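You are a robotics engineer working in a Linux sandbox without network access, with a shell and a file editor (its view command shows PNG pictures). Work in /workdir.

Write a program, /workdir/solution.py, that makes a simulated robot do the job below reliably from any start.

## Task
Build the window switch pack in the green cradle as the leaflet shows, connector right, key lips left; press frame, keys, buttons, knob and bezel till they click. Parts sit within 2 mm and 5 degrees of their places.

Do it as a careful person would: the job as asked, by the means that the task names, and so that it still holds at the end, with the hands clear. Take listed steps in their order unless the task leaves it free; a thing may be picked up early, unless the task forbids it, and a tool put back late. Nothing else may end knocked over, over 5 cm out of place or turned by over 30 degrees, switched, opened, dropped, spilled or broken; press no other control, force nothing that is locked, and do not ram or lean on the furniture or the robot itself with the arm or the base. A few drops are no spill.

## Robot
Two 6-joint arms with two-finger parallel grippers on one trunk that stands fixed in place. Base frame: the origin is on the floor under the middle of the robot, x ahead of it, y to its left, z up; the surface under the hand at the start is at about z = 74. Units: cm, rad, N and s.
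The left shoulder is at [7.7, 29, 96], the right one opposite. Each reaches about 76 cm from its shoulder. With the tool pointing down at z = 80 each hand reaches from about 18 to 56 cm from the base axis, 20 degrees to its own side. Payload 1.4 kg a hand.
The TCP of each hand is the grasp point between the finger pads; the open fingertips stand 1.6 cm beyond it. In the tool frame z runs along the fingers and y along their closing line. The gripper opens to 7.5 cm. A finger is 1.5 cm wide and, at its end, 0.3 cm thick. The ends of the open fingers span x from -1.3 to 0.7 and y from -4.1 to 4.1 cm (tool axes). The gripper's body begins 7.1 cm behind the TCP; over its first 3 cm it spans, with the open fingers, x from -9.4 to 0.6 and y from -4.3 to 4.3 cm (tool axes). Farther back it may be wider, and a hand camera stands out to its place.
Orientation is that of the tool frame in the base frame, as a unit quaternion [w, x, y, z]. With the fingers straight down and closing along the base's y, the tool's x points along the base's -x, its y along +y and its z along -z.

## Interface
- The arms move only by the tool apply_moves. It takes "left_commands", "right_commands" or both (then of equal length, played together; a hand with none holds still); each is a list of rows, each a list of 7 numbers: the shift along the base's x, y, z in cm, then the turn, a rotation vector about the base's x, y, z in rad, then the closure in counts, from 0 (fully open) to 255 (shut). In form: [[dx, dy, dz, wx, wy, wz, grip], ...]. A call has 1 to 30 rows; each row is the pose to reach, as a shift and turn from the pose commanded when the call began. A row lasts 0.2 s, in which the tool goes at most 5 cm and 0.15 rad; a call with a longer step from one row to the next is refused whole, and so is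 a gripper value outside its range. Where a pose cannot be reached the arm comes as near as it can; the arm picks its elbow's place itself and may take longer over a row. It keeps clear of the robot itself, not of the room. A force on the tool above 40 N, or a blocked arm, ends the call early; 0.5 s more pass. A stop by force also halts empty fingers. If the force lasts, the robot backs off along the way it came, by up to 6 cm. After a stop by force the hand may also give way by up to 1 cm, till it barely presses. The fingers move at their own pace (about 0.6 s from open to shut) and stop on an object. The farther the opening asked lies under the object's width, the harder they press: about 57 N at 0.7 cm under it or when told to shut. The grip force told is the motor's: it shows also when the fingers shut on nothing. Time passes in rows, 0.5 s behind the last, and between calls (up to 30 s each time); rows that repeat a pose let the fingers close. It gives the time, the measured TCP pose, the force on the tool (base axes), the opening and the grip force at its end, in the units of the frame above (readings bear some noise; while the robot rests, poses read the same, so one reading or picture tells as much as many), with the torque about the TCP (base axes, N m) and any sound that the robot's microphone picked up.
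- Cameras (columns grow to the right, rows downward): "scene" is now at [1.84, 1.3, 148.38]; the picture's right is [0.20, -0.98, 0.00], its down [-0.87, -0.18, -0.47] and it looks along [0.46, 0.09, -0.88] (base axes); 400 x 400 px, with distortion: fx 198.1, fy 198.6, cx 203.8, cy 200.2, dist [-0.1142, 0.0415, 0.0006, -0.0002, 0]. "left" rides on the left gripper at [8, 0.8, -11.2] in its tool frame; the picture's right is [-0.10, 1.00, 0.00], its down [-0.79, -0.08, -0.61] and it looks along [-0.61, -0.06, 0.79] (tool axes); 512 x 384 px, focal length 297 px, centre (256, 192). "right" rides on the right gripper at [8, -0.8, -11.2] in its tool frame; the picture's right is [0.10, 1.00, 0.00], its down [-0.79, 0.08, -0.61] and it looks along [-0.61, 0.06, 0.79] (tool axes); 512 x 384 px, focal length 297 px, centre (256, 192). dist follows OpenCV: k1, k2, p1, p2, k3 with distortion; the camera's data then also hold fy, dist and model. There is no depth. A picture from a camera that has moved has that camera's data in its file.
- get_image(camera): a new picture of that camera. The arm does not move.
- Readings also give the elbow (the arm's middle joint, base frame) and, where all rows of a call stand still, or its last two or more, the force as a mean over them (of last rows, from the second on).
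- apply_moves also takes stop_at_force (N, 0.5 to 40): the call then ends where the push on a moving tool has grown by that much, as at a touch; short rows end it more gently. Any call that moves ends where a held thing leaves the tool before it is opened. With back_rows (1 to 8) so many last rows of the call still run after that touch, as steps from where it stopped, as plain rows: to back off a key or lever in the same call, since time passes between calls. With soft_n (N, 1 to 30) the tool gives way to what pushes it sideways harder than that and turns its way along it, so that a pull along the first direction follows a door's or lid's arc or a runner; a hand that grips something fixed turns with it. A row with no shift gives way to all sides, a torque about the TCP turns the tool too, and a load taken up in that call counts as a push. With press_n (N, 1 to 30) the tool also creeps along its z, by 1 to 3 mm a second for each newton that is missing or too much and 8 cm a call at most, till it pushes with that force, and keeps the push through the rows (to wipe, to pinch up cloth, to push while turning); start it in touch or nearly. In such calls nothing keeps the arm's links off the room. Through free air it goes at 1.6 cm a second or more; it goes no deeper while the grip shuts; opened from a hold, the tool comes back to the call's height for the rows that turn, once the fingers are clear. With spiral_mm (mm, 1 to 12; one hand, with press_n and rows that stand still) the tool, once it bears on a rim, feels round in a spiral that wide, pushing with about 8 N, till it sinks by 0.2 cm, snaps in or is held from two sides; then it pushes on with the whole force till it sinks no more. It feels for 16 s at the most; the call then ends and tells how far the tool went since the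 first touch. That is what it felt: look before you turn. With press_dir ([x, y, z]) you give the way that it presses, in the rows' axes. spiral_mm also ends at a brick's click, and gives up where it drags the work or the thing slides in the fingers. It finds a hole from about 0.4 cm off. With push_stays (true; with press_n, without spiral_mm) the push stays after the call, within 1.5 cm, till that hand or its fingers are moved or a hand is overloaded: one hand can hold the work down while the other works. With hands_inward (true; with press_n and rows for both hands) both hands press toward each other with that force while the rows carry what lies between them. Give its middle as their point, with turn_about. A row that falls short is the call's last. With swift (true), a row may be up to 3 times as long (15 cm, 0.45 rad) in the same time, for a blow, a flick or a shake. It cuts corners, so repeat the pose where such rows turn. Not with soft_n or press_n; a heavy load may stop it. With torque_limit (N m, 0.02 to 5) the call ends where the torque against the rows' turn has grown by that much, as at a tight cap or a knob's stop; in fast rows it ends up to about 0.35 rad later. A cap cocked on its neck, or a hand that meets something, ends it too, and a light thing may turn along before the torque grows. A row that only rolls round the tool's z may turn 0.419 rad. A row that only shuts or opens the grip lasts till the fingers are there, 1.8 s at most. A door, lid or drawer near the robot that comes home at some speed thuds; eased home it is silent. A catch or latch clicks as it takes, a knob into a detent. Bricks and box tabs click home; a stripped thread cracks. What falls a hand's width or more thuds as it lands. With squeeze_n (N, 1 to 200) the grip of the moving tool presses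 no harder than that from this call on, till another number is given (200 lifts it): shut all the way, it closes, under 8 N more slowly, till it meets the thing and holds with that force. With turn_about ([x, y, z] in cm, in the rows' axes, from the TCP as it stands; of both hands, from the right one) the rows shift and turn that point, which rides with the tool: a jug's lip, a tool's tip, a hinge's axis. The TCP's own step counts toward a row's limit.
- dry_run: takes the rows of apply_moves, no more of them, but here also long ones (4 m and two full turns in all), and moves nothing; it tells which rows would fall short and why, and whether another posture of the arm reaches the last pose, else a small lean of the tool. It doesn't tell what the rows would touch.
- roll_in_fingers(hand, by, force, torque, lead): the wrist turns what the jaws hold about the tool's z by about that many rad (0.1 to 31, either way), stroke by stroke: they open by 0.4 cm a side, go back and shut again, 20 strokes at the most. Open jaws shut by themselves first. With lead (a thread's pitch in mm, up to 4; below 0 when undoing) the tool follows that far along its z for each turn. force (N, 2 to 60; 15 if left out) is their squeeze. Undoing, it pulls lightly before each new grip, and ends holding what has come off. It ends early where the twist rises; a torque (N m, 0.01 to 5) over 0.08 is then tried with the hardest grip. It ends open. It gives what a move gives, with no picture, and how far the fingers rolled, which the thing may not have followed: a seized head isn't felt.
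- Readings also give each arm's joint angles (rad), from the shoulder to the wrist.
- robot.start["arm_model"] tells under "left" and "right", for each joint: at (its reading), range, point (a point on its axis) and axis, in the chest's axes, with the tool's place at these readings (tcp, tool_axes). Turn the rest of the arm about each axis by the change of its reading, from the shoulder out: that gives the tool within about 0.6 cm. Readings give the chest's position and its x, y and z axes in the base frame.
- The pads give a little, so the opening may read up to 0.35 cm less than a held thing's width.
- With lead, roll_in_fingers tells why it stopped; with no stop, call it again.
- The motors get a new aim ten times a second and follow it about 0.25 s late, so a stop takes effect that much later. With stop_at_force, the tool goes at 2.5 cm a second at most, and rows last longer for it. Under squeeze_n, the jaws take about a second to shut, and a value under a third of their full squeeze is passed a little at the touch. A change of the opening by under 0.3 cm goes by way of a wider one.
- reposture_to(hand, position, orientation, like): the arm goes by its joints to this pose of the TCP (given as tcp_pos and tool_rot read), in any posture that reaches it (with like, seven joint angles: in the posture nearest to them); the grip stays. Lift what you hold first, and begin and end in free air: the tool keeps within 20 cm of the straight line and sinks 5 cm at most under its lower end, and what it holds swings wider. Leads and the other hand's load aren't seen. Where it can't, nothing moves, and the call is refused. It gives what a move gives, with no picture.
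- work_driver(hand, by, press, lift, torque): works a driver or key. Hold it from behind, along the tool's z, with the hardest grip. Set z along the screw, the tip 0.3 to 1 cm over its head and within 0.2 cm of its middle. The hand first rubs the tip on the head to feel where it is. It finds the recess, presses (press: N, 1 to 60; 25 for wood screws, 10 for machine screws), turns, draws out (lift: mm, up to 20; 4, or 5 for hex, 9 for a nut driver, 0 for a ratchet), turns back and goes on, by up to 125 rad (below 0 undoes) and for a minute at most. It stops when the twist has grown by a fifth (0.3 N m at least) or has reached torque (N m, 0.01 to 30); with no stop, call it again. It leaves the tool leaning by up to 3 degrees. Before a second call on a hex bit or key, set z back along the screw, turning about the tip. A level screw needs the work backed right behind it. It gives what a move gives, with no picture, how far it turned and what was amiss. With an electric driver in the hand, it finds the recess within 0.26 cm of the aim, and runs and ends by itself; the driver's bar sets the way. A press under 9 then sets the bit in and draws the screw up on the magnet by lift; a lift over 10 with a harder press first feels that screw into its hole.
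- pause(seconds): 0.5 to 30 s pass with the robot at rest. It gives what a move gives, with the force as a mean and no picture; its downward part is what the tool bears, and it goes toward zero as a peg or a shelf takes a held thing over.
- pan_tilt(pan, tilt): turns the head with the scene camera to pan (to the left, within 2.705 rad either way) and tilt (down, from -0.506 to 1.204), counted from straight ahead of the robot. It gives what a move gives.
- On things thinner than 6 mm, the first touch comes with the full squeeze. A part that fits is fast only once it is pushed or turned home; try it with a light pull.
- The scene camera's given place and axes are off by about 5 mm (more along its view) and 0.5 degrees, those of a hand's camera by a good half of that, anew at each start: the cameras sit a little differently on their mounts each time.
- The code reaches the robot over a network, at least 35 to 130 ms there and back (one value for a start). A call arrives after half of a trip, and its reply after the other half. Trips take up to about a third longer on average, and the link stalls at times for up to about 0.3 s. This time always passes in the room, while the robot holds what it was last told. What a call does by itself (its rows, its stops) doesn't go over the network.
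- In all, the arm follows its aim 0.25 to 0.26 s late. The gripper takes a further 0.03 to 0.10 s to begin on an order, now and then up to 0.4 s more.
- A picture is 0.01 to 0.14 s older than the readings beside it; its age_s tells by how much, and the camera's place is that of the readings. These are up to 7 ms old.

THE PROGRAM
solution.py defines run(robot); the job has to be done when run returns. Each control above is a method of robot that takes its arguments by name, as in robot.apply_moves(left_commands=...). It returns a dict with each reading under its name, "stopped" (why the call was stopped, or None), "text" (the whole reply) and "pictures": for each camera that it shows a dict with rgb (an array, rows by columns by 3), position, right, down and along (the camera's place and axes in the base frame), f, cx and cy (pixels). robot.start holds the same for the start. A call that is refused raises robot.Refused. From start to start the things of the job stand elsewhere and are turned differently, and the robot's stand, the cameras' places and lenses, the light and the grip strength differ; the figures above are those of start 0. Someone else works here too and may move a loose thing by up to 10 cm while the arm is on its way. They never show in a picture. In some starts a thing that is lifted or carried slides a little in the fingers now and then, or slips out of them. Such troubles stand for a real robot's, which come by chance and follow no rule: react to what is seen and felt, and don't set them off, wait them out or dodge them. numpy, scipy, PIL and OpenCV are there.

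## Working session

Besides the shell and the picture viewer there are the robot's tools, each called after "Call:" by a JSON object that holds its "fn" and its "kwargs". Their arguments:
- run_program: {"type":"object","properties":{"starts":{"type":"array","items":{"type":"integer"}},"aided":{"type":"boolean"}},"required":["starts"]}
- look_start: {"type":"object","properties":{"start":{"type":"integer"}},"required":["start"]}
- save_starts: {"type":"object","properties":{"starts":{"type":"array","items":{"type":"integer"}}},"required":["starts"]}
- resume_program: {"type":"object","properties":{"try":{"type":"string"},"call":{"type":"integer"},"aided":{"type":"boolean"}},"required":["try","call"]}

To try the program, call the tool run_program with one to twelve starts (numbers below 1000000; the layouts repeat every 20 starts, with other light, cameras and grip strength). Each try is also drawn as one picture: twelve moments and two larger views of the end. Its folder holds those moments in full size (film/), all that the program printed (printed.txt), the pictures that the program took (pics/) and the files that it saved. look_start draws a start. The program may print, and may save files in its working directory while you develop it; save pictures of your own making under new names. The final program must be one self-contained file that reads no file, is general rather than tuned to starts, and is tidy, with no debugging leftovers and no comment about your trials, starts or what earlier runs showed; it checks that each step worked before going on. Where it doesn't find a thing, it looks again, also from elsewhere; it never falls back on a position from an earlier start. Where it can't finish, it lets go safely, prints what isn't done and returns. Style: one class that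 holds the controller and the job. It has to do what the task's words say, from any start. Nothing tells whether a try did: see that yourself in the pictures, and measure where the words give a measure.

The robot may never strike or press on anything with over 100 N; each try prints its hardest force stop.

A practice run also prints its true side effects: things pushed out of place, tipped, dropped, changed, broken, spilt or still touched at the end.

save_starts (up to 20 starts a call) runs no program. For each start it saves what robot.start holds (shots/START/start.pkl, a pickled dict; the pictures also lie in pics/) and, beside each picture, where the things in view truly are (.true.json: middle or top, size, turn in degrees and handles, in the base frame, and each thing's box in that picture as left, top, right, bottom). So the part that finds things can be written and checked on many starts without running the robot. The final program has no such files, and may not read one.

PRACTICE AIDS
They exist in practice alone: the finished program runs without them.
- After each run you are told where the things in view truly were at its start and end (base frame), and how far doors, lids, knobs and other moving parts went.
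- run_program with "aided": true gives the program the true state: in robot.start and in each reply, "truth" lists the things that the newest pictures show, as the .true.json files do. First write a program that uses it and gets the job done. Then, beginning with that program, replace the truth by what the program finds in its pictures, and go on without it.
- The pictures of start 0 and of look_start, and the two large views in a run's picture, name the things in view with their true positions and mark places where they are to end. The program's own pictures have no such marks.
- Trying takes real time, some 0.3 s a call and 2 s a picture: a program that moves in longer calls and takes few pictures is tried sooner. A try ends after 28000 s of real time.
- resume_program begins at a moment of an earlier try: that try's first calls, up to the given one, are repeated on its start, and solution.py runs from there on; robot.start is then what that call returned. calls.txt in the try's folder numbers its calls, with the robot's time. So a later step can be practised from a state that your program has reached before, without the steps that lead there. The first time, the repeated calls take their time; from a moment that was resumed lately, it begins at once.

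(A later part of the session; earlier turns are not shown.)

Call:
{"fn": "run_program", "kwargs": {"starts": [200,201,202,203,204,205,206,207,208,209,210,211]}}

```text
start 200: the program ran to its end; ended at 1275 s after 650 calls; force stops 0; side effects: none; picture: runs/041_start200/film.png
truly, at the start (base frame, cm): dark grey housing middle [48.8, 21.3, 74.9], turned -50.0 degrees; green circuit board middle [36.4, 23.7, 75.4], turned -47.0 degrees; silicone key pad middle [30.8, 15.3, 75.5], turned -49.0 degrees; orange pusher middle [54.9, -10.3, 75.0], turned 49.0 degrees; orange pusher middle [61.3, -17.2, 75.0], turned -13.0 degrees; orange pusher middle [50.1, -7.4, 75.0], turned 111.0 degrees; orange pusher middle [37.4, -8.1, 75.0], turned -38.0 degrees; white guide frame middle [24.7, 11.5, 75.7], turned -48.0 degrees; silver window key middle [59.9, 8.5, 74.9], turned -61.0 degrees; silver window key middle [64.5, -4.9, 74.9], turned -56.0 degrees; black window key middle [59.0, -0.6, 74.9], turned -62.0 degrees; black window key middle [58.5, -6.1, 74.9], turned -75.0 degrees; red push button middle [39.2, -1.1, 74.7], turned 80.0 degrees; blue push button middle [32.5, 0.3, 74.7], turned -71.0 degrees; green push button middle [30.1, 2.6, 74.7], turned -155.0 degrees; black mirror knob middle [47.8, -13.2, 75.0], turned 45.0 degrees
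truly, at the end (base frame, cm): dark grey housing middle [50.3, 7.6, 75.7], turned -45.0 degrees; white guide frame middle [49.8, 8.1, 76.7], turned -45.0 degrees; silver window key middle [49.1, 10.5, 77.5], turned -45.0 degrees; silver window key middle [47.4, 8.8, 77.5], turned -45.0 degrees; black window key middle [52.1, 7.6, 77.5], turned -45.0 degrees; black window key middle [50.4, 5.9, 77.5], turned -45.0 degrees; red push button middle [44.9, 11.3, 77.5], turned -45.0 degrees; blue push button middle [54.8, 4.8, 77.5], turned -135.0 degrees; green push button middle [53.1, 3.1, 77.5], turned 134.0 degrees; black mirror knob middle [46.6, 13.0, 77.7], turned 12.0 degrees; grey trim bezel middle [49.8, 8.1, 76.8], turned 135.0 degrees; grey tray middle [13.7, 38.4, 75.1], turned -45.0 degrees; door middle [19.2, -82.9, 99.9], turned to 0.0 degrees (shut 0.0, open 100.0)
truly, parts that move: door turns from 0 (shut) to 100 (open) degrees: 0 at the start, 0 to 0 on the way, 0 at the end
The switch pack is built.

start 201: the program ran to its end; ended at 1023 s after 528 calls; force stops 0; side effects: none; picture: runs/041_start201/film.png
truly, at the start (base frame, cm): dark grey housing middle [55.8, 13.3, 74.9], turned -94.0 degrees; green circuit board middle [46.0, 11.3, 75.4], turned -90.0 degrees; silicone key pad middle [36.6, 11.3, 75.5], turned -99.0 degrees; orange pusher middle [42.8, 20.5, 75.0], turned 120.0 degrees; orange pusher middle [33.4, -21.7, 75.0], turned 154.0 degrees; orange pusher middle [35.6, -26.1, 75.0], turned 153.0 degrees; orange pusher middle [52.7, -29.1, 75.0], turned -58.0 degrees; white guide frame middle [28.1, 12.0, 75.7], turned -84.0 degrees; silver window key middle [48.3, -22.1, 74.9], turned -78.0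 degrees; silver window key middle [48.8, -30.5, 74.9], turned -74.0 degrees; black window key middle [38.3, -22.3, 74.9], turned -122.0 degrees; black window key middle [37.3, -34.7, 74.9], turned -114.0 degrees; red push button middle [33.6, 1.1, 74.7], turned -158.0 degrees; blue push button middle [32.3, -30.2, 74.7], turned -154.0 degrees; green push button middle [40.5, 0.7, 74.7], turned -128.0 degrees; black mirror knob middle [27.1, -0.2, 75.0], turned 138.0 degrees
truly, at the end (base frame, cm): dark grey housing middle [46.0, -10.2, 75.7], turned -90.0 degrees; white guide frame middle [46.0, -9.5, 76.7], turned -90.0 degrees; silver window key middle [47.2, -7.3, 77.5], turned -90.0 degrees; silver window key middle [44.8, -7.3, 77.5], turned -90.0 degrees; black window key middle [44.8, -11.5, 77.5], turned -90.0 degrees; black window key middle [47.2, -11.5, 77.5], turned -89.0 degrees; red push button middle [44.8, -3.7, 77.5], turned 90.0 degrees; green push button middle [44.8, -15.3, 77.5], turned 90.0 degrees; black mirror knob middle [47.2, -3.7, 77.7], turned 48.0 degrees; grey trim bezel middle [46.0, -9.5, 76.8], turned 90.0 degrees; grey tray middle [41.8, 37.5, 75.1], turned -90.0 degrees
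The switch pack is built.

start 202: the program ran to its end; ended at 1216 s after 612 calls; force stops 0; side effects: none; picture: runs/041_start202/film.png
truly, at the start (base frame, cm): dark grey housing middle [47.3, 36.5, 74.9], turned -57.0 degrees; green circuit board middle [38.3, 32.9, 75.4], turned -46.0 degrees; silicone key pad middle [31.5, 27.4, 75.5], turned -44.0 degrees; orange pusher middle [62.0, 24.9, 75.0], turned -109.0 degrees; orange pusher middle [50.0, -9.8, 75.0], turned -106.0 degrees; orange pusher middle [37.7, 18.3, 75.0], turned -86.0 degrees; orange pusher middle [47.8, 2.6, 75.0], turned -30.0 degrees; white guide frame middle [23.8, 19.1, 75.3], turned -35.0 degrees; silver window key middle [53.8, 1.5, 74.9], turned 57.0 degrees; silver window key middle [67.1, 8.3, 74.9], turned -42.0 degrees; black window key middle [58.4, 3.3, 74.9], turned -49.0 degrees; black window key middle [64.3, -1.3, 74.9], turned -29.0 degrees; red push button middle [58.9, 21.7, 74.7], turned -109.0 degrees; blue push button middle [35.3, 16.3, 74.7], turned 158.0 degrees; green push button middle [43.6, 19.9, 74.7], turned 177.0 degrees; black mirror knob middle [38.1, 6.9, 75.0], turned 44.0 degrees
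truly, at the end (base frame, cm): dark grey housing middle [53.8, 18.2, 75.7], turned -45.0 degrees; white guide frame middle [53.3, 18.7, 76.7], turned -45.0 degrees; silver window key middle [52.6, 21.2, 77.5], turned -45.0 degrees; silver window key middle [50.9, 19.5, 77.5], turned -45.0 degrees; black window key middle [55.6, 18.2, 77.5], turned -45.0 degrees; black window key middle [53.9, 16.5, 77.5], turned -44.0 degrees; red push button middle [48.4, 22.0, 77.5], turned 135.0 degrees; blue push button middle [58.3, 15.5, 77.5], turned 45.0 degrees; green push button middle [56.6, 13.8, 77.5], turned 45.0 degrees; black mirror knob middle [50.1, 23.7, 77.7], turned -1.0 degrees; grey trim bezel middle [53.3, 18.7, 76.8], turned 135.0 degrees; grey tray middle [17.2, 49.0, 75.1], turned -45.0 degrees; door middle [22.8, -72.3, 99.9], turned to 0.0 degrees (shut 0.0, open 100.0)
truly, parts that move: door turns from 0 (shut) to 100 (open) degrees: 0 at the start, 0 to 0 on the way, 0 at the end
The switch pack is built.

start 203: the program ran to its end; ended at 1130 s after 572 calls; force stops 0; side effects: none; picture: runs/041_start203/film.png
truly, at the start (base frame, cm): dark grey housing middle [37.3, 32.9, 74.9], turned -42.0 degrees; green circuit board middle [29.5, 28.3, 75.2], turned -45.0 degrees; silicone key pad middle [25.8, 19.8, 75.5], turned -43.0 degrees; orange pusher middle [41.4, 45.5, 75.0], turned -30.0 degrees; orange pusher middle [34.6, 15.6, 75.0], turned -57.0 degrees; orange pusher middle [50.9, 17.4, 75.0], turned 76.0 degrees; orange pusher middle [44.9, -10.6, 75.0], turned -147.0 degrees; white guide frame middle [34.3, -0.9, 74.7], turned 115.0 degrees; silver window key middle [54.9, -2.5, 74.9], turned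 -64.0 degrees; silver window key middle [48.4, -3.2, 74.9], turned -60.0 degrees; black window key middle [52.5, 2.0, 74.9], turned -90.0 degrees; black window key middle [55.3, -9.9, 74.9], turned -174.0 degrees; green push button middle [58.7, -4.2, 74.7], turned 150.0 degrees; black mirror knob middle [44.8, -19.0, 75.0], turned 99.0 degrees; grey trim bezel middle [62.1, 7.5, 74.7], turned -49.0 degrees; grey tray middle [10.1, 41.9, 75.1], turned -45.0 degrees
truly, at the end (base frame, cm): dark grey housing middle [46.8, 11.1, 75.7], turned -45.0 degrees; white guide frame middle [46.3, 11.6, 76.7], turned -45.0 degrees; silver window key middle [43.8, 12.4, 77.5], turned -45.0 degrees; silver window key middle [45.5, 14.1, 77.5], turned -45.0 degrees; black window key middle [48.5, 11.1, 77.5], turned -45.0 degrees; black window key middle [46.8, 9.4, 77.5], turned -45.0 degrees; red push button middle [41.3, 14.9, 77.5], turned -134.0 degrees; blue push button middle [51.2, 8.4, 77.5], turned -45.0 degrees; green push button middle [49.5, 6.7, 77.5], turned 45.0 degrees; black mirror knob middle [43.0, 16.6, 77.7], turned 46.0 degrees; grey trim bezel middle [46.3, 11.6, 76.8], turned 135.0 degrees; grey tray middle [10.1, 41.9, 75.1], turned -45.0 degrees; door middle [15.7, -79.3, 99.9], turned to 0.0 degrees (shut 0.0, open 100.0)
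truly, parts that move: door turns from 0 (shut) to 100 (open) degrees: 0 at the start, 0 to 0 on the way, 0 at the end
The switch pack is built.

start 204: the program ran to its end; ended at 1153 s after 563 calls; force stops 0; side effects: none; picture: runs/041_start204/film.png
truly, at the start (base frame, cm): dark grey housing middle [54.1, 28.2, 74.9], turned -41.0 degrees; green circuit board middle [39.9, 27.7, 75.4], turned -58.0 degrees; silicone key pad middle [33.6, 22.7, 75.5], turned -44.0 degrees; orange pusher middle [41.3, 16.2, 75.0], turned 131.0 degrees; orange pusher middle [64.5, -2.1, 75.0], turned 17.0 degrees; orange pusher middle [61.2, 20.4, 75.0], turned 144.0 degrees; orange pusher middle [40.5, 6.4, 75.0], turned -173.0 degrees; white guide frame middle [27.9, 15.2, 75.7], turned -49.0 degrees; silver window key middle [62.3, 2.7, 74.9], turned -24.0 degrees; silver window key middle [59.5, -9.6, 74.9], turned -66.0 degrees; black window key middle [55.1, -4.1, 74.9], turned -53.0 degrees; black window key middle [69.9, -12.4, 74.9], turned 114.0 degrees; red push button middle [50.6, -6.8, 74.7], turned -166.0 degrees; blue push button middle [48.6, 39.8, 74.7], turned -4.0 degrees; green push button middle [49.7, -15.1, 74.7], turned 56.0 degrees; black mirror knob middle [38.9, 0.3, 75.0], turned 25.0 degrees
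truly, at the end (base frame, cm): dark grey housing middle [53.8, 11.2, 75.7], turned -45.0 degrees; white guide frame middle [53.4, 11.7, 76.7], turned -45.0 degrees; silver window key middle [52.6, 14.1, 77.5], turned -46.0 degrees; silver window key middle [50.9, 12.4, 77.5], turned -45.0 degrees; black window key middle [55.6, 11.1, 77.5], turned -45.0 degrees; black window key middle [53.9, 9.4, 77.5], turned -45.0 degrees; red push button middle [48.4, 14.9, 77.5], turned 135.0 degrees; blue push button middle [58.3, 8.4, 77.5], turned -46.0 degrees; green push button middle [56.6, 6.7, 77.5], turned -45.0 degrees; black mirror knob middle [50.1, 16.6, 77.7], turned -15.0 degrees; grey trim bezel middle [53.4, 11.7, 76.8], turned -45.0 degrees; grey tray middle [17.2, 41.9, 75.1], turned -45.0 degrees; door middle [22.8, -79.3, 99.9], turned to 0.0 degrees (shut 0.0, open 100.0)
truly, parts that move: door turns from 0 (shut) to 100 (open) degrees: 0 at the start, 0 to 0 on the way, 0 at the end
The switch pack is built.

start 205: the program ran to its end; ended at 1179 s after 600 calls; force stops 0; side effects: none; picture: runs/041_start205/film.png
truly, at the start (base frame, cm): dark grey housing middle [58.4, -10.4, 74.9], turned -93.0 degrees; green circuit board middle [49.4, -8.9, 75.4], turned -89.0 degrees; silicone key pad middle [41.0, -7.9, 75.5], turned -92.0 degrees; orange pusher middle [35.0, -31.5, 75.0], turned 131.0 degrees; orange pusher middle [39.6, -48.3, 75.0], turned 170.0 degrees; orange pusher middle [31.6, -42.1, 75.0], turned -176.0 degrees; orange pusher middle [32.6, -18.4, 75.0], turned -22.0 degrees; white guide frame middle [33.7, -8.0, 75.7], turned -84.0 degrees; silver window key middle [50.5, -42.9, 74.9],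 turned 47.0 degrees; silver window key middle [59.5, -54.5, 74.9], turned 167.0 degrees; black window key middle [55.0, -48.9, 74.9], turned -96.0 degrees; black window key middle [37.7, -52.3, 74.9], turned 149.0 degrees; red push button middle [28.4, -19.4, 74.7], turned -6.0 degrees; blue push button middle [31.8, -29.8, 74.7], turned 95.0 degrees; green push button middle [64.9, -15.1, 74.7], turned -131.0 degrees; black mirror knob middle [36.2, -25.0, 75.0], turned -32.0 degrees
truly, at the end (base frame, cm): dark grey housing middle [51.0, -30.2, 75.7], turned -90.0 degrees; white guide frame middle [51.0, -29.5, 76.7], turned -90.0 degrees; silver window key middle [52.2, -27.2, 77.5], turned -89.0 degrees; silver window key middle [49.8, -27.2, 77.5], turned -90.0 degrees; black window key middle [49.8, -31.4, 77.5], turned -90.0 degrees; black window key middle [52.2, -31.4, 77.5], turned -90.0 degrees; red push button middle [49.8, -23.7, 77.5], turned 179.0 degrees; blue push button middle [52.2, -35.3, 77.5], turned -90.0 degrees; green push button middle [49.8, -35.3, 77.5], turned 90.0 degrees; black mirror knob middle [52.2, -23.7, 77.7], turned -111.0 degrees; grey trim bezel middle [51.0, -29.5, 76.8], turned 90.0 degrees; grey tray middle [46.8, 17.5, 75.1], turned -90.0 degrees
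Trying again: the right arm stopped short: stopped in row 7 (right hand): the held thing left the tool; the commanded pose is now the measured one.
The switch pack is built.

start 206: the program ran to its end; ended at 1199 s after 606 calls; force stops 0; side effects: none; picture: runs/041_start206/film.png
truly, at the start (base frame, cm): dark grey housing middle [47.1, 27.9, 74.9], turned -62.0 degrees; green circuit board middle [32.7, 26.9, 75.4], turned -61.0 degrees; silicone key pad middle [26.0, 22.3, 75.5], turned -46.0 degrees; orange pusher middle [56.0, -8.6, 75.0], turned -147.0 degrees; orange pusher middle [47.3, -8.9, 75.0], turned 93.0 degrees; orange pusher middle [33.0, 3.0, 75.0], turned 29.0 degrees; orange pusher middle [50.2, -10.8, 75.0], turned -85.0 degrees; white guide frame middle [44.0, 5.2, 75.6], turned 120.0 degrees; silver window key middle [57.6, 2.5, 74.9], turned -21.0 degrees; silver window key middle [59.2, 11.2, 74.9], turned -66.0 degrees; black window key middle [50.9, -5.1, 74.9], turned -52.0 degrees; black window key middle [39.9, -4.0, 74.9], turned -62.0 degrees; red push button middle [60.7, -2.3, 74.7], turned -6.0 degrees; blue push button middle [30.2, 0.9, 74.7], turned -85.0 degrees; green push button middle [30.4, 8.0, 74.7], turned 156.0 degrees; black mirror knob middle [54.8, -16.1, 75.0], turned -32.0 degrees
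truly, at the end (base frame, cm): dark grey housing middle [46.9, 11.2, 75.7], turned -45.0 degrees; white guide frame middle [46.4, 11.7, 76.7], turned -45.0 degrees; silver window key middle [43.9, 12.4, 77.5], turned -44.0 degrees; silver window key middle [45.6, 14.1, 77.5], turned -46.0 degrees; black window key middle [46.9, 9.4, 77.5], turned -45.0 degrees; black window key middle [48.6, 11.1, 77.5], turned -45.0 degrees; red push button middle [41.4, 14.9, 77.5], turned -45.0 degrees; blue push button middle [51.3, 8.4, 77.5], turned -135.0 degrees; green push button middle [49.6, 6.7, 77.5], turned 46.0 degrees; black mirror knob middle [43.1, 16.6, 77.7], turned -79.0 degrees; grey trim bezel middle [46.4, 11.7, 76.8], turned -45.0 degrees; grey tray middle [10.1, 41.9, 75.1], turned -45.0 degrees; door middle [15.7, -79.3, 99.9], turned to 0.0 degrees (shut 0.0, open 100.0)
truly, parts that move: door turns from 0 (shut) to 100 (open) degrees: 0 at the start, 0 to 0 on the way, 0 at the end
The switch pack is built.

start 207: the program ran to its end; ended at 1546 s after 798 calls; force stops 0; side effects: none; picture: runs/041_start207/film.png
truly, at the start (base frame, cm): dark grey housing middle [64.5, 9.3, 74.9], turned 86.0 degrees; green circuit board middle [56.0, 11.3, 75.4], turned -90.0 degrees; silicone key pad middle [49.2, 10.9, 75.5], turned -96.0 degrees; orange pusher middle [43.5, -24.6, 75.0], turned 47.0 degrees; orange pusher middle [45.0, 1.0, 75.0], turned 149.0 degrees; orange pusher middle [55.1, 20.6, 75.0], turned -96.0 degrees; white guide frame middle [37.7, 10.5, 75.7], turned -93.0 degrees; silver window key middle [59.9, -24.8, 74.9], turned -108.0 degrees; silver window key middle [57.7, -30.7, 74.9], turned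 -131.0 degrees; black window key middle [49.2, -24.0, 74.9], turned -97.0 degrees; red push button middle [67.6, -6.5, 74.7], turned -76.0 degrees; blue push button middle [36.4, 0.7, 74.7], turned -82.0 degrees; green push button middle [31.5, 13.0, 74.7], turned -40.0 degrees; black mirror knob middle [36.8, -22.5, 75.0], turned -77.0 degrees; grey trim bezel middle [65.8, -19.6, 74.7], turned 90.0 degrees; grey tray middle [51.8, 37.5, 75.1], turned -90.0 degrees
truly, at the end (base frame, cm): dark grey housing middle [56.0, -10.2, 75.7], turned -90.0 degrees; white guide frame middle [56.0, -9.5, 76.7], turned -90.0 degrees; silver window key middle [54.8, -7.3, 77.5], turned -89.0 degrees; silver window key middle [57.2, -7.3, 77.5], turned -90.0 degrees; black window key middle [57.2, -11.5, 77.5], turned -90.0 degrees; black window key middle [54.8, -11.5, 77.5], turned -89.0 degrees; red push button middle [54.8, -3.7, 77.5], turned -180.0 degrees; blue push button middle [57.2, -15.3, 77.5], turned 180.0 degrees; green push button middle [54.8, -15.3, 77.5], turned -180.0 degrees; black mirror knob middle [57.2, -3.7, 77.7], turned -178.0 degrees; grey trim bezel middle [56.0, -9.5, 76.8], turned -90.0 degrees; grey tray middle [51.8, 37.5, 75.1], turned -90.0 degrees
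Trying again: the pad does not go in.
The switch pack is built.

start 208: the program ran to its end; ended at 1329 s after 661 calls; force stops 0; side effects: none; picture: runs/041_start208/film.png
truly, at the start (base frame, cm): dark grey housing middle [50.2, 23.8, 74.9], turned 115.0 degrees; green circuit board middle [35.5, 23.9, 75.4], turned -54.0 degrees; silicone key pad middle [29.6, 17.3, 75.5], turned -45.0 degrees; orange pusher middle [48.7, 0.1, 74.4], turned 120.0 degrees; orange pusher middle [24.2, 2.2, 75.0], turned 69.0 degrees; orange pusher middle [36.6, -1.6, 75.0], turned 136.0 degrees; orange pusher middle [51.3, -5.4, 75.0], turned 57.0 degrees; white guide frame middle [23.8, 11.4, 75.7], turned -41.0 degrees; silver window key middle [58.6, -2.1, 74.9], turned -125.0 degrees; silver window key middle [63.5, -0.1, 74.9], turned 113.0 degrees; black window key middle [39.5, -4.8, 74.9], turned -52.0 degrees; black window key middle [48.3, -14.6, 74.9], turned -47.0 degrees; red push button middle [28.6, -2.0, 74.7], turned 13.0 degrees; blue push button middle [19.7, 7.3, 74.7], turned -54.0 degrees; green push button middle [57.9, -12.9, 74.7], turned 30.0 degrees; black mirror knob middle [43.4, 14.8, 75.0], turned 39.0 degrees
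truly, at the end (base frame, cm): white guide frame middle [49.8, 8.1, 76.7], turned -45.0 degrees; silver window key middle [49.0, 10.5, 77.5], turned -45.0 degrees; silver window key middle [47.4, 8.8, 77.5], turned -44.0 degrees; black window key middle [52.0, 7.6, 77.5], turned -44.0 degrees; black window key middle [50.3, 5.9, 77.5], turned -44.0 degrees; red push button middle [44.8, 11.3, 77.5], turned -44.0 degrees; blue push button middle [54.8, 4.9, 77.5], turned -134.0 degrees; green push button middle [53.1, 3.2, 77.5], turned -44.0 degrees; black mirror knob middle [46.5, 13.0, 77.7], turned -28.0 degrees; grey trim bezel middle [49.8, 8.1, 76.8], turned -45.0 degrees; grey tray middle [13.7, 38.4, 75.1], turned -45.0 degrees; door middle [19.2, -82.9, 99.9], turned to 0.0 degrees (shut 0.0, open 100.0)
truly, parts that move: door turns from 0 (shut) to 100 (open) degrees: 0 at the start, 0 to 0 on the way, 0 at the end
The switch pack is built.

start 209: the program ran to its end; ended at 1415 s after 699 calls; force stops 0; side effects: none; picture: runs/041_start209/film.png
truly, at the start (base frame, cm): dark grey housing middle [46.9, 24.7, 74.9], turned 127.0 degrees; green circuit board middle [36.7, 23.7, 75.4], turned -43.0 degrees; silicone key pad middle [29.0, 17.9, 75.5], turned -46.0 degrees; orange pusher middle [30.3, 0.1, 75.0], turned -179.0 degrees; orange pusher middle [34.3, 0.9, 75.0], turned -74.0 degrees; orange pusher middle [44.3, -19.6, 75.0], turned 77.0 degrees; orange pusher middle [54.9, 13.9, 75.0], turned 54.0 degrees; white guide frame middle [21.9, 10.0, 75.7], turned -43.0 degrees; silver window key middle [58.7, -0.8, 74.9], turned -44.0 degrees; silver window key middle [56.6, -12.6, 74.9], turned -66.0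 degrees; black window key middle [56.9, -5.2, 74.9], turned -80.0 degrees; black window key middle [56.8, -18.7, 74.9], turned 19.0 degrees; red push button middle [50.4, -14.1, 74.7], turned -161.0 degrees; blue push button middle [44.7, 5.0, 74.7], turned 136.0 degrees; green push button middle [61.2, 15.9, 74.7], turned -57.0 degrees; black mirror knob middle [71.1, -14.9, 75.0], turned 120.0 degrees
truly, at the end (base frame, cm): white guide frame middle [49.8, 8.1, 76.7], turned -45.0 degrees; silver window key middle [49.1, 10.6, 77.5], turned -47.0 degrees; silver window key middle [47.4, 8.9, 77.5], turned -46.0 degrees; black window key middle [50.3, 5.9, 77.5], turned -46.0 degrees; black window key middle [52.0, 7.6, 77.5], turned -48.0 degrees; red push button middle [44.9, 11.4, 77.5], turned 134.0 degrees; blue push button middle [54.7, 4.8, 77.5], turned 45.0 degrees; green push button middle [53.0, 3.2, 77.5], turned -135.0 degrees; black mirror knob middle [46.6, 13.1, 77.7], turned 74.0 degrees; grey trim bezel middle [49.8, 8.1, 76.8], turned 135.0 degrees; grey tray middle [13.7, 38.4, 75.1], turned -45.0 degrees; door middle [19.2, -82.9, 99.9], turned to 0.0 degrees (shut 0.0, open 100.0)
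truly, parts that move: door turns from 0 (shut) to 100 (open) degrees: 0 at the start, 0 to 0 on the way, 0 at the end
Trying again: the fingers have not caught the frame.
The switch pack is built.

start 210: the program ran to its end; ended at 1052 s after 506 calls; force stops 0; side effects: none; picture: runs/041_start210/film.png
truly, at the start (base frame, cm): dark grey housing middle [56.0, -13.1, 74.9], turned -89.0 degrees; green circuit board middle [46.9, -14.5, 75.4], turned -98.0 degrees; silicone key pad middle [37.3, -12.5, 75.5], turned -89.0 degrees; orange pusher middle [29.3, -63.0, 75.0], turned 19.0 degrees; orange pusher middle [31.2, -34.7, 75.0], turned 123.0 degrees; orange pusher middle [25.0, -54.1, 75.0], turned 151.0 degrees; white guide frame middle [30.5, -13.3, 75.7], turned -88.0 degrees; silver window key middle [45.1, -45.7, 74.9], turned -95.0 degrees; silver window key middle [48.2, -53.7, 74.9], turned -91.0 degrees; black window key middle [44.2, -53.6, 74.9], turned -77.0 degrees; black window key middle [28.1, -45.2, 74.9], turned -109.0 degrees; red push button middle [30.1, -27.1, 74.7], turned -120.0 degrees; green push button middle [40.1, -33.5, 74.7], turned -158.0 degrees; black mirror knob middle [40.7, -45.7, 75.0], turned -11.0 degrees; grey trim bezel middle [56.8, -45.5, 74.7], turned -90.0 degrees; grey tray middle [41.8, 12.5, 75.1], turned -90.0 degrees
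truly, at the end (base frame, cm): dark grey housing middle [46.0, -35.2, 75.7], turned -90.0 degrees; white guide frame middle [46.0, -34.5, 76.7], turned -90.0 degrees; silver window key middle [47.2, -32.2, 77.5], turned -91.0 degrees; silver window key middle [44.8, -32.2, 77.5], turned -91.0 degrees; black window key middle [44.8, -36.4, 77.5], turned -91.0 degrees; black window key middle [47.2, -36.4, 77.5], turned -90.0 degrees; red push button middle [44.7, -28.7, 77.5], turned 90.0 degrees; blue push button middle [47.2, -40.3, 77.5], turned 0.0 degrees; green push button middle [44.8, -40.3, 77.5], turned 90.0 degrees; black mirror knob middle [47.1, -28.7, 77.7], turned -96.0 degrees; grey trim bezel middle [46.0, -34.5, 76.8], turned 90.0 degrees; orange grease pot middle [34.8, 63.3, 75.7], turned -90.0 degrees; red dusting brush middle [26.8, 66.2, 74.9], turned -180.0 degrees
The switch pack is built.

start 211: the program ran to its end; ended at 2433 s after 1254 calls; force stops 0; side effects: none; picture: runs/041_start211/film.png
truly, at the start (base frame, cm): dark grey housing middle [44.0, 29.3, 74.9], turned -42.0 degrees; green circuit board middle [34.8, 22.4, 75.4], turned -43.0 degrees; silicone key pad middle [30.2, 17.5, 75.5], turned -49.0 degrees; orange pusher middle [56.0, -7.3, 75.0], turned 100.0 degrees; orange pusher middle [40.2, 9.7, 75.0], turned 68.0 degrees; orange pusher middle [42.3, -14.9, 75.0], turned 105.0 degrees; orange pusher middle [45.3, 20.6, 75.0], turned -93.0 degrees; white guide frame middle [23.1, 9.2, 75.7], turned -22.0 degrees; silver window key middle [60.8, 0.0, 74.9], turned -76.0 degrees; black window key middle [51.0, -5.6, 74.9], turned 51.0 degrees; black window key middle [47.3, -14.0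, 74.9], turned -62.0 degrees; red push button middle [52.6, 15.6, 74.7], turned -26.0 degrees; green push button middle [45.0, -8.0, 74.7], turned 20.0 degrees; black mirror knob middle [48.9, 18.2, 75.0], turned 176.0 degrees; grey trim bezel middle [64.9, 9.0, 74.7], turned -47.0 degrees; grey tray middle [13.7, 38.4, 75.1], turned -45.0 degrees
truly, at the end (base frame, cm): dark grey housing middle [48.3, 5.7, 76.1], turned -79.0 degrees; green circuit board middle [48.2, 6.4, 75.9], turned -79.0 degrees; silicone key pad middle [48.1, 6.4, 76.2], turned -79.0 degrees; white guide frame middle [48.0, 6.3, 77.1], turned -79.0 degrees; black window key middle [47.1, 4.2, 77.7], turned -79.0 degrees; black window key middle [49.4, 4.6, 78.1], turned -79.0 degrees; blue push button middle [39.0, -4.3, 74.7], turned 134.0 degrees; green push button middle [47.8, 0.4, 77.6], turned -79.0 degrees; grey trim bezel middle [64.7, 9.7, 74.7], turned -46.0 degrees; grey tray middle [13.7, 38.4, 75.1], turned -45.0 degrees; door middle [19.2, -82.9, 99.9], turned to 0.0 degrees (shut 0.0, open 100.0)
truly, parts that move: door turns from 0 (shut) to 100 (open) degrees: 0 at the start, 0 to 0 on the way, 0 at the end
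Trying again: the fingers have not caught the blue button.
Trying again: the blue button does not go in.
Trying again: the blue button does not go in.
Trying again: the blue button does not go in.
Trying again: the blue button does not go in.
Trying again: the blue button does not go in.
Trying again: the blue button does not go in.
Trying again: the blue button does not go in.
Giving up: the blue button could not be built in. Not done: blue button, bezel.
```

```bash
cd /workdir; ls runs | tail -15; ls runs/041_start211 runs/041_start211/film; ls runs/041_start211/pics | wc -l; cat runs/041_start211/printed.txt; wc -l runs/041_start211/calls.txt
```

```text
040_start122
040_start126
040_start139
041_start200
041_start201
041_start202
041_start203
041_start204
041_start205
041_start206
041_start207
041_start208
041_start209
041_start210
041_start211
runs/041_start211:
calls.txt
film
film.png
pics
printed.txt
solution.py

runs/041_start211/film:
00_0s.png
01_62s.png
02_169s.png
03_280s.png
04_554s.png
05_837s.png
06_1106s.png
07_1243s.png
08_1662s.png
09_1928s.png
10_2275s.png
11_2433s.png
746
Trying again: the fingers have not caught the blue button.
Trying again: the blue button does not go in.
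Trying again: the blue button does not go in.
Trying again: the blue button does not go in.
Trying again: the blue button does not go in.
Trying again: the blue button does not go in.
Trying again: the blue button does not go in.
Trying again: the blue button does not go in.
Giving up: the blue button could not be built in. Not done: blue button, bezel.
1254 runs/041_start211/calls.txt
```

View /workdir/runs/041_start211/film.png

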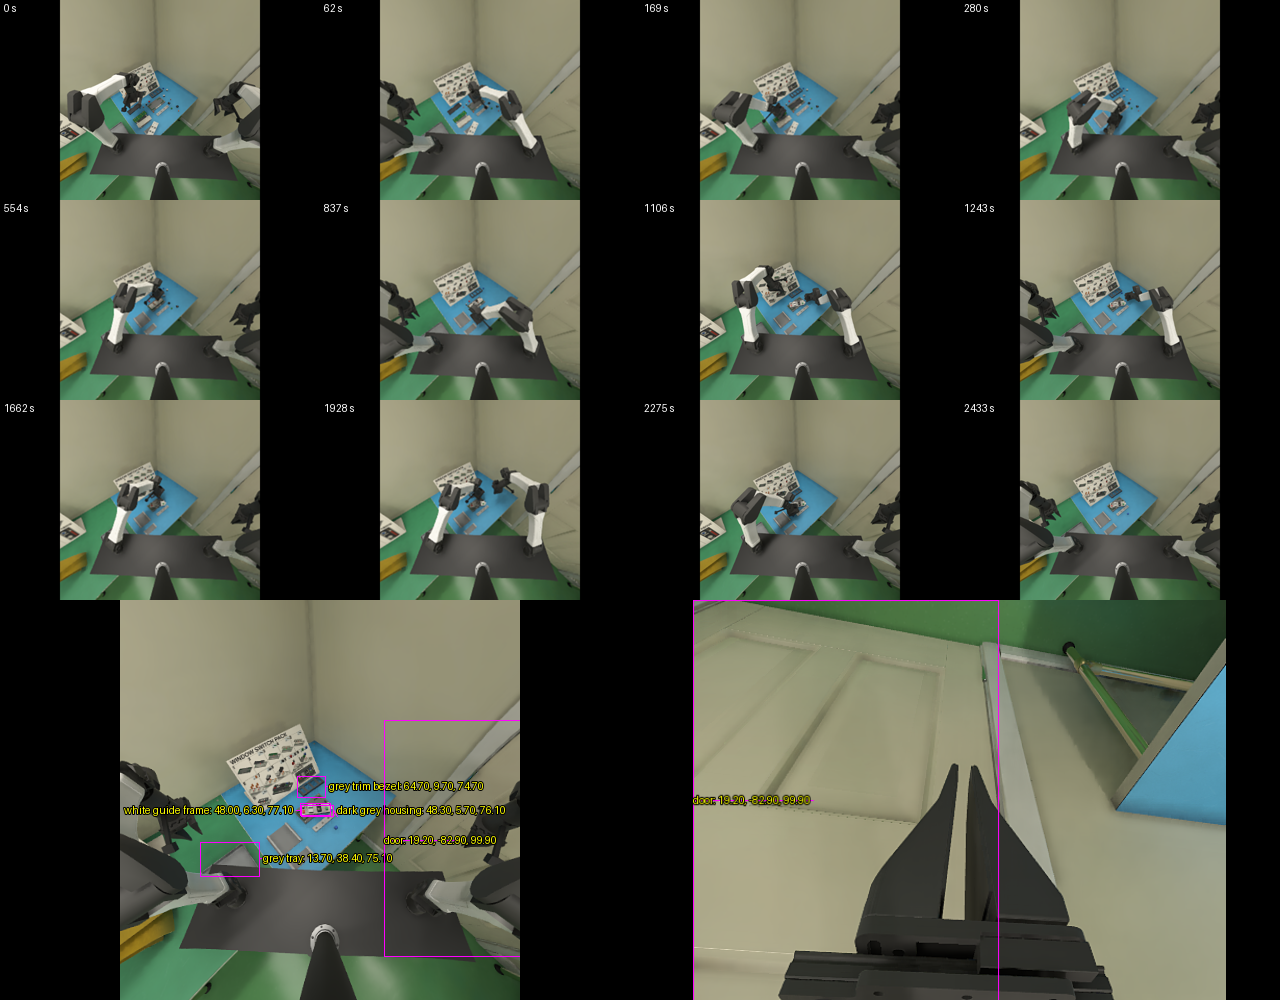

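```bash
cd /workdir/runs/041_start211; sed -n 1,5p calls.txt | cut -c1-200; ls pics | grep png | awk 'NR%10==0' | tr '\n' ' '; cat pics/$(ls pics | grep json | sed -n 200p) | head -c 600
```

```text
1 1.2 s apply_moves
2 2.1 s reposture_to
3 4.3 s apply_moves
4 5.6 s apply_moves
5 6.5 s reposture_to
027_right.png 058_left.png 098_left.png 1022_right.png 1057_left.png 1083_right.png 1110_right.png 1148_left.png 1174_left.png 119_left.png 1235_left.png 1265_right.png 1291_right.png 155_left.png 192_left.png 228_right.png 259_right.png 299_right.png 336_left.png 371_right.png 412_left.png 454_left.png 498_left.png 542_left.png 579_right.png 632_left.png 672_left.png 703_left.png 731_left.png 762_left.png 795_left.png 823_left.png 855_left.png 893_left.png 922_left.png 956_left.png 992_left.png {"position": [24.14, -3.15, 80.7], "right": [-0.7368, 0.6732, -0.0635], "down": [0.0814, 0.1814, 0.9801], "along": [0.6712, 0.7169, -0.1885], "f": 296.6, "cx": 256.0, "cy": 192.0, "age_s": 0.037}
```

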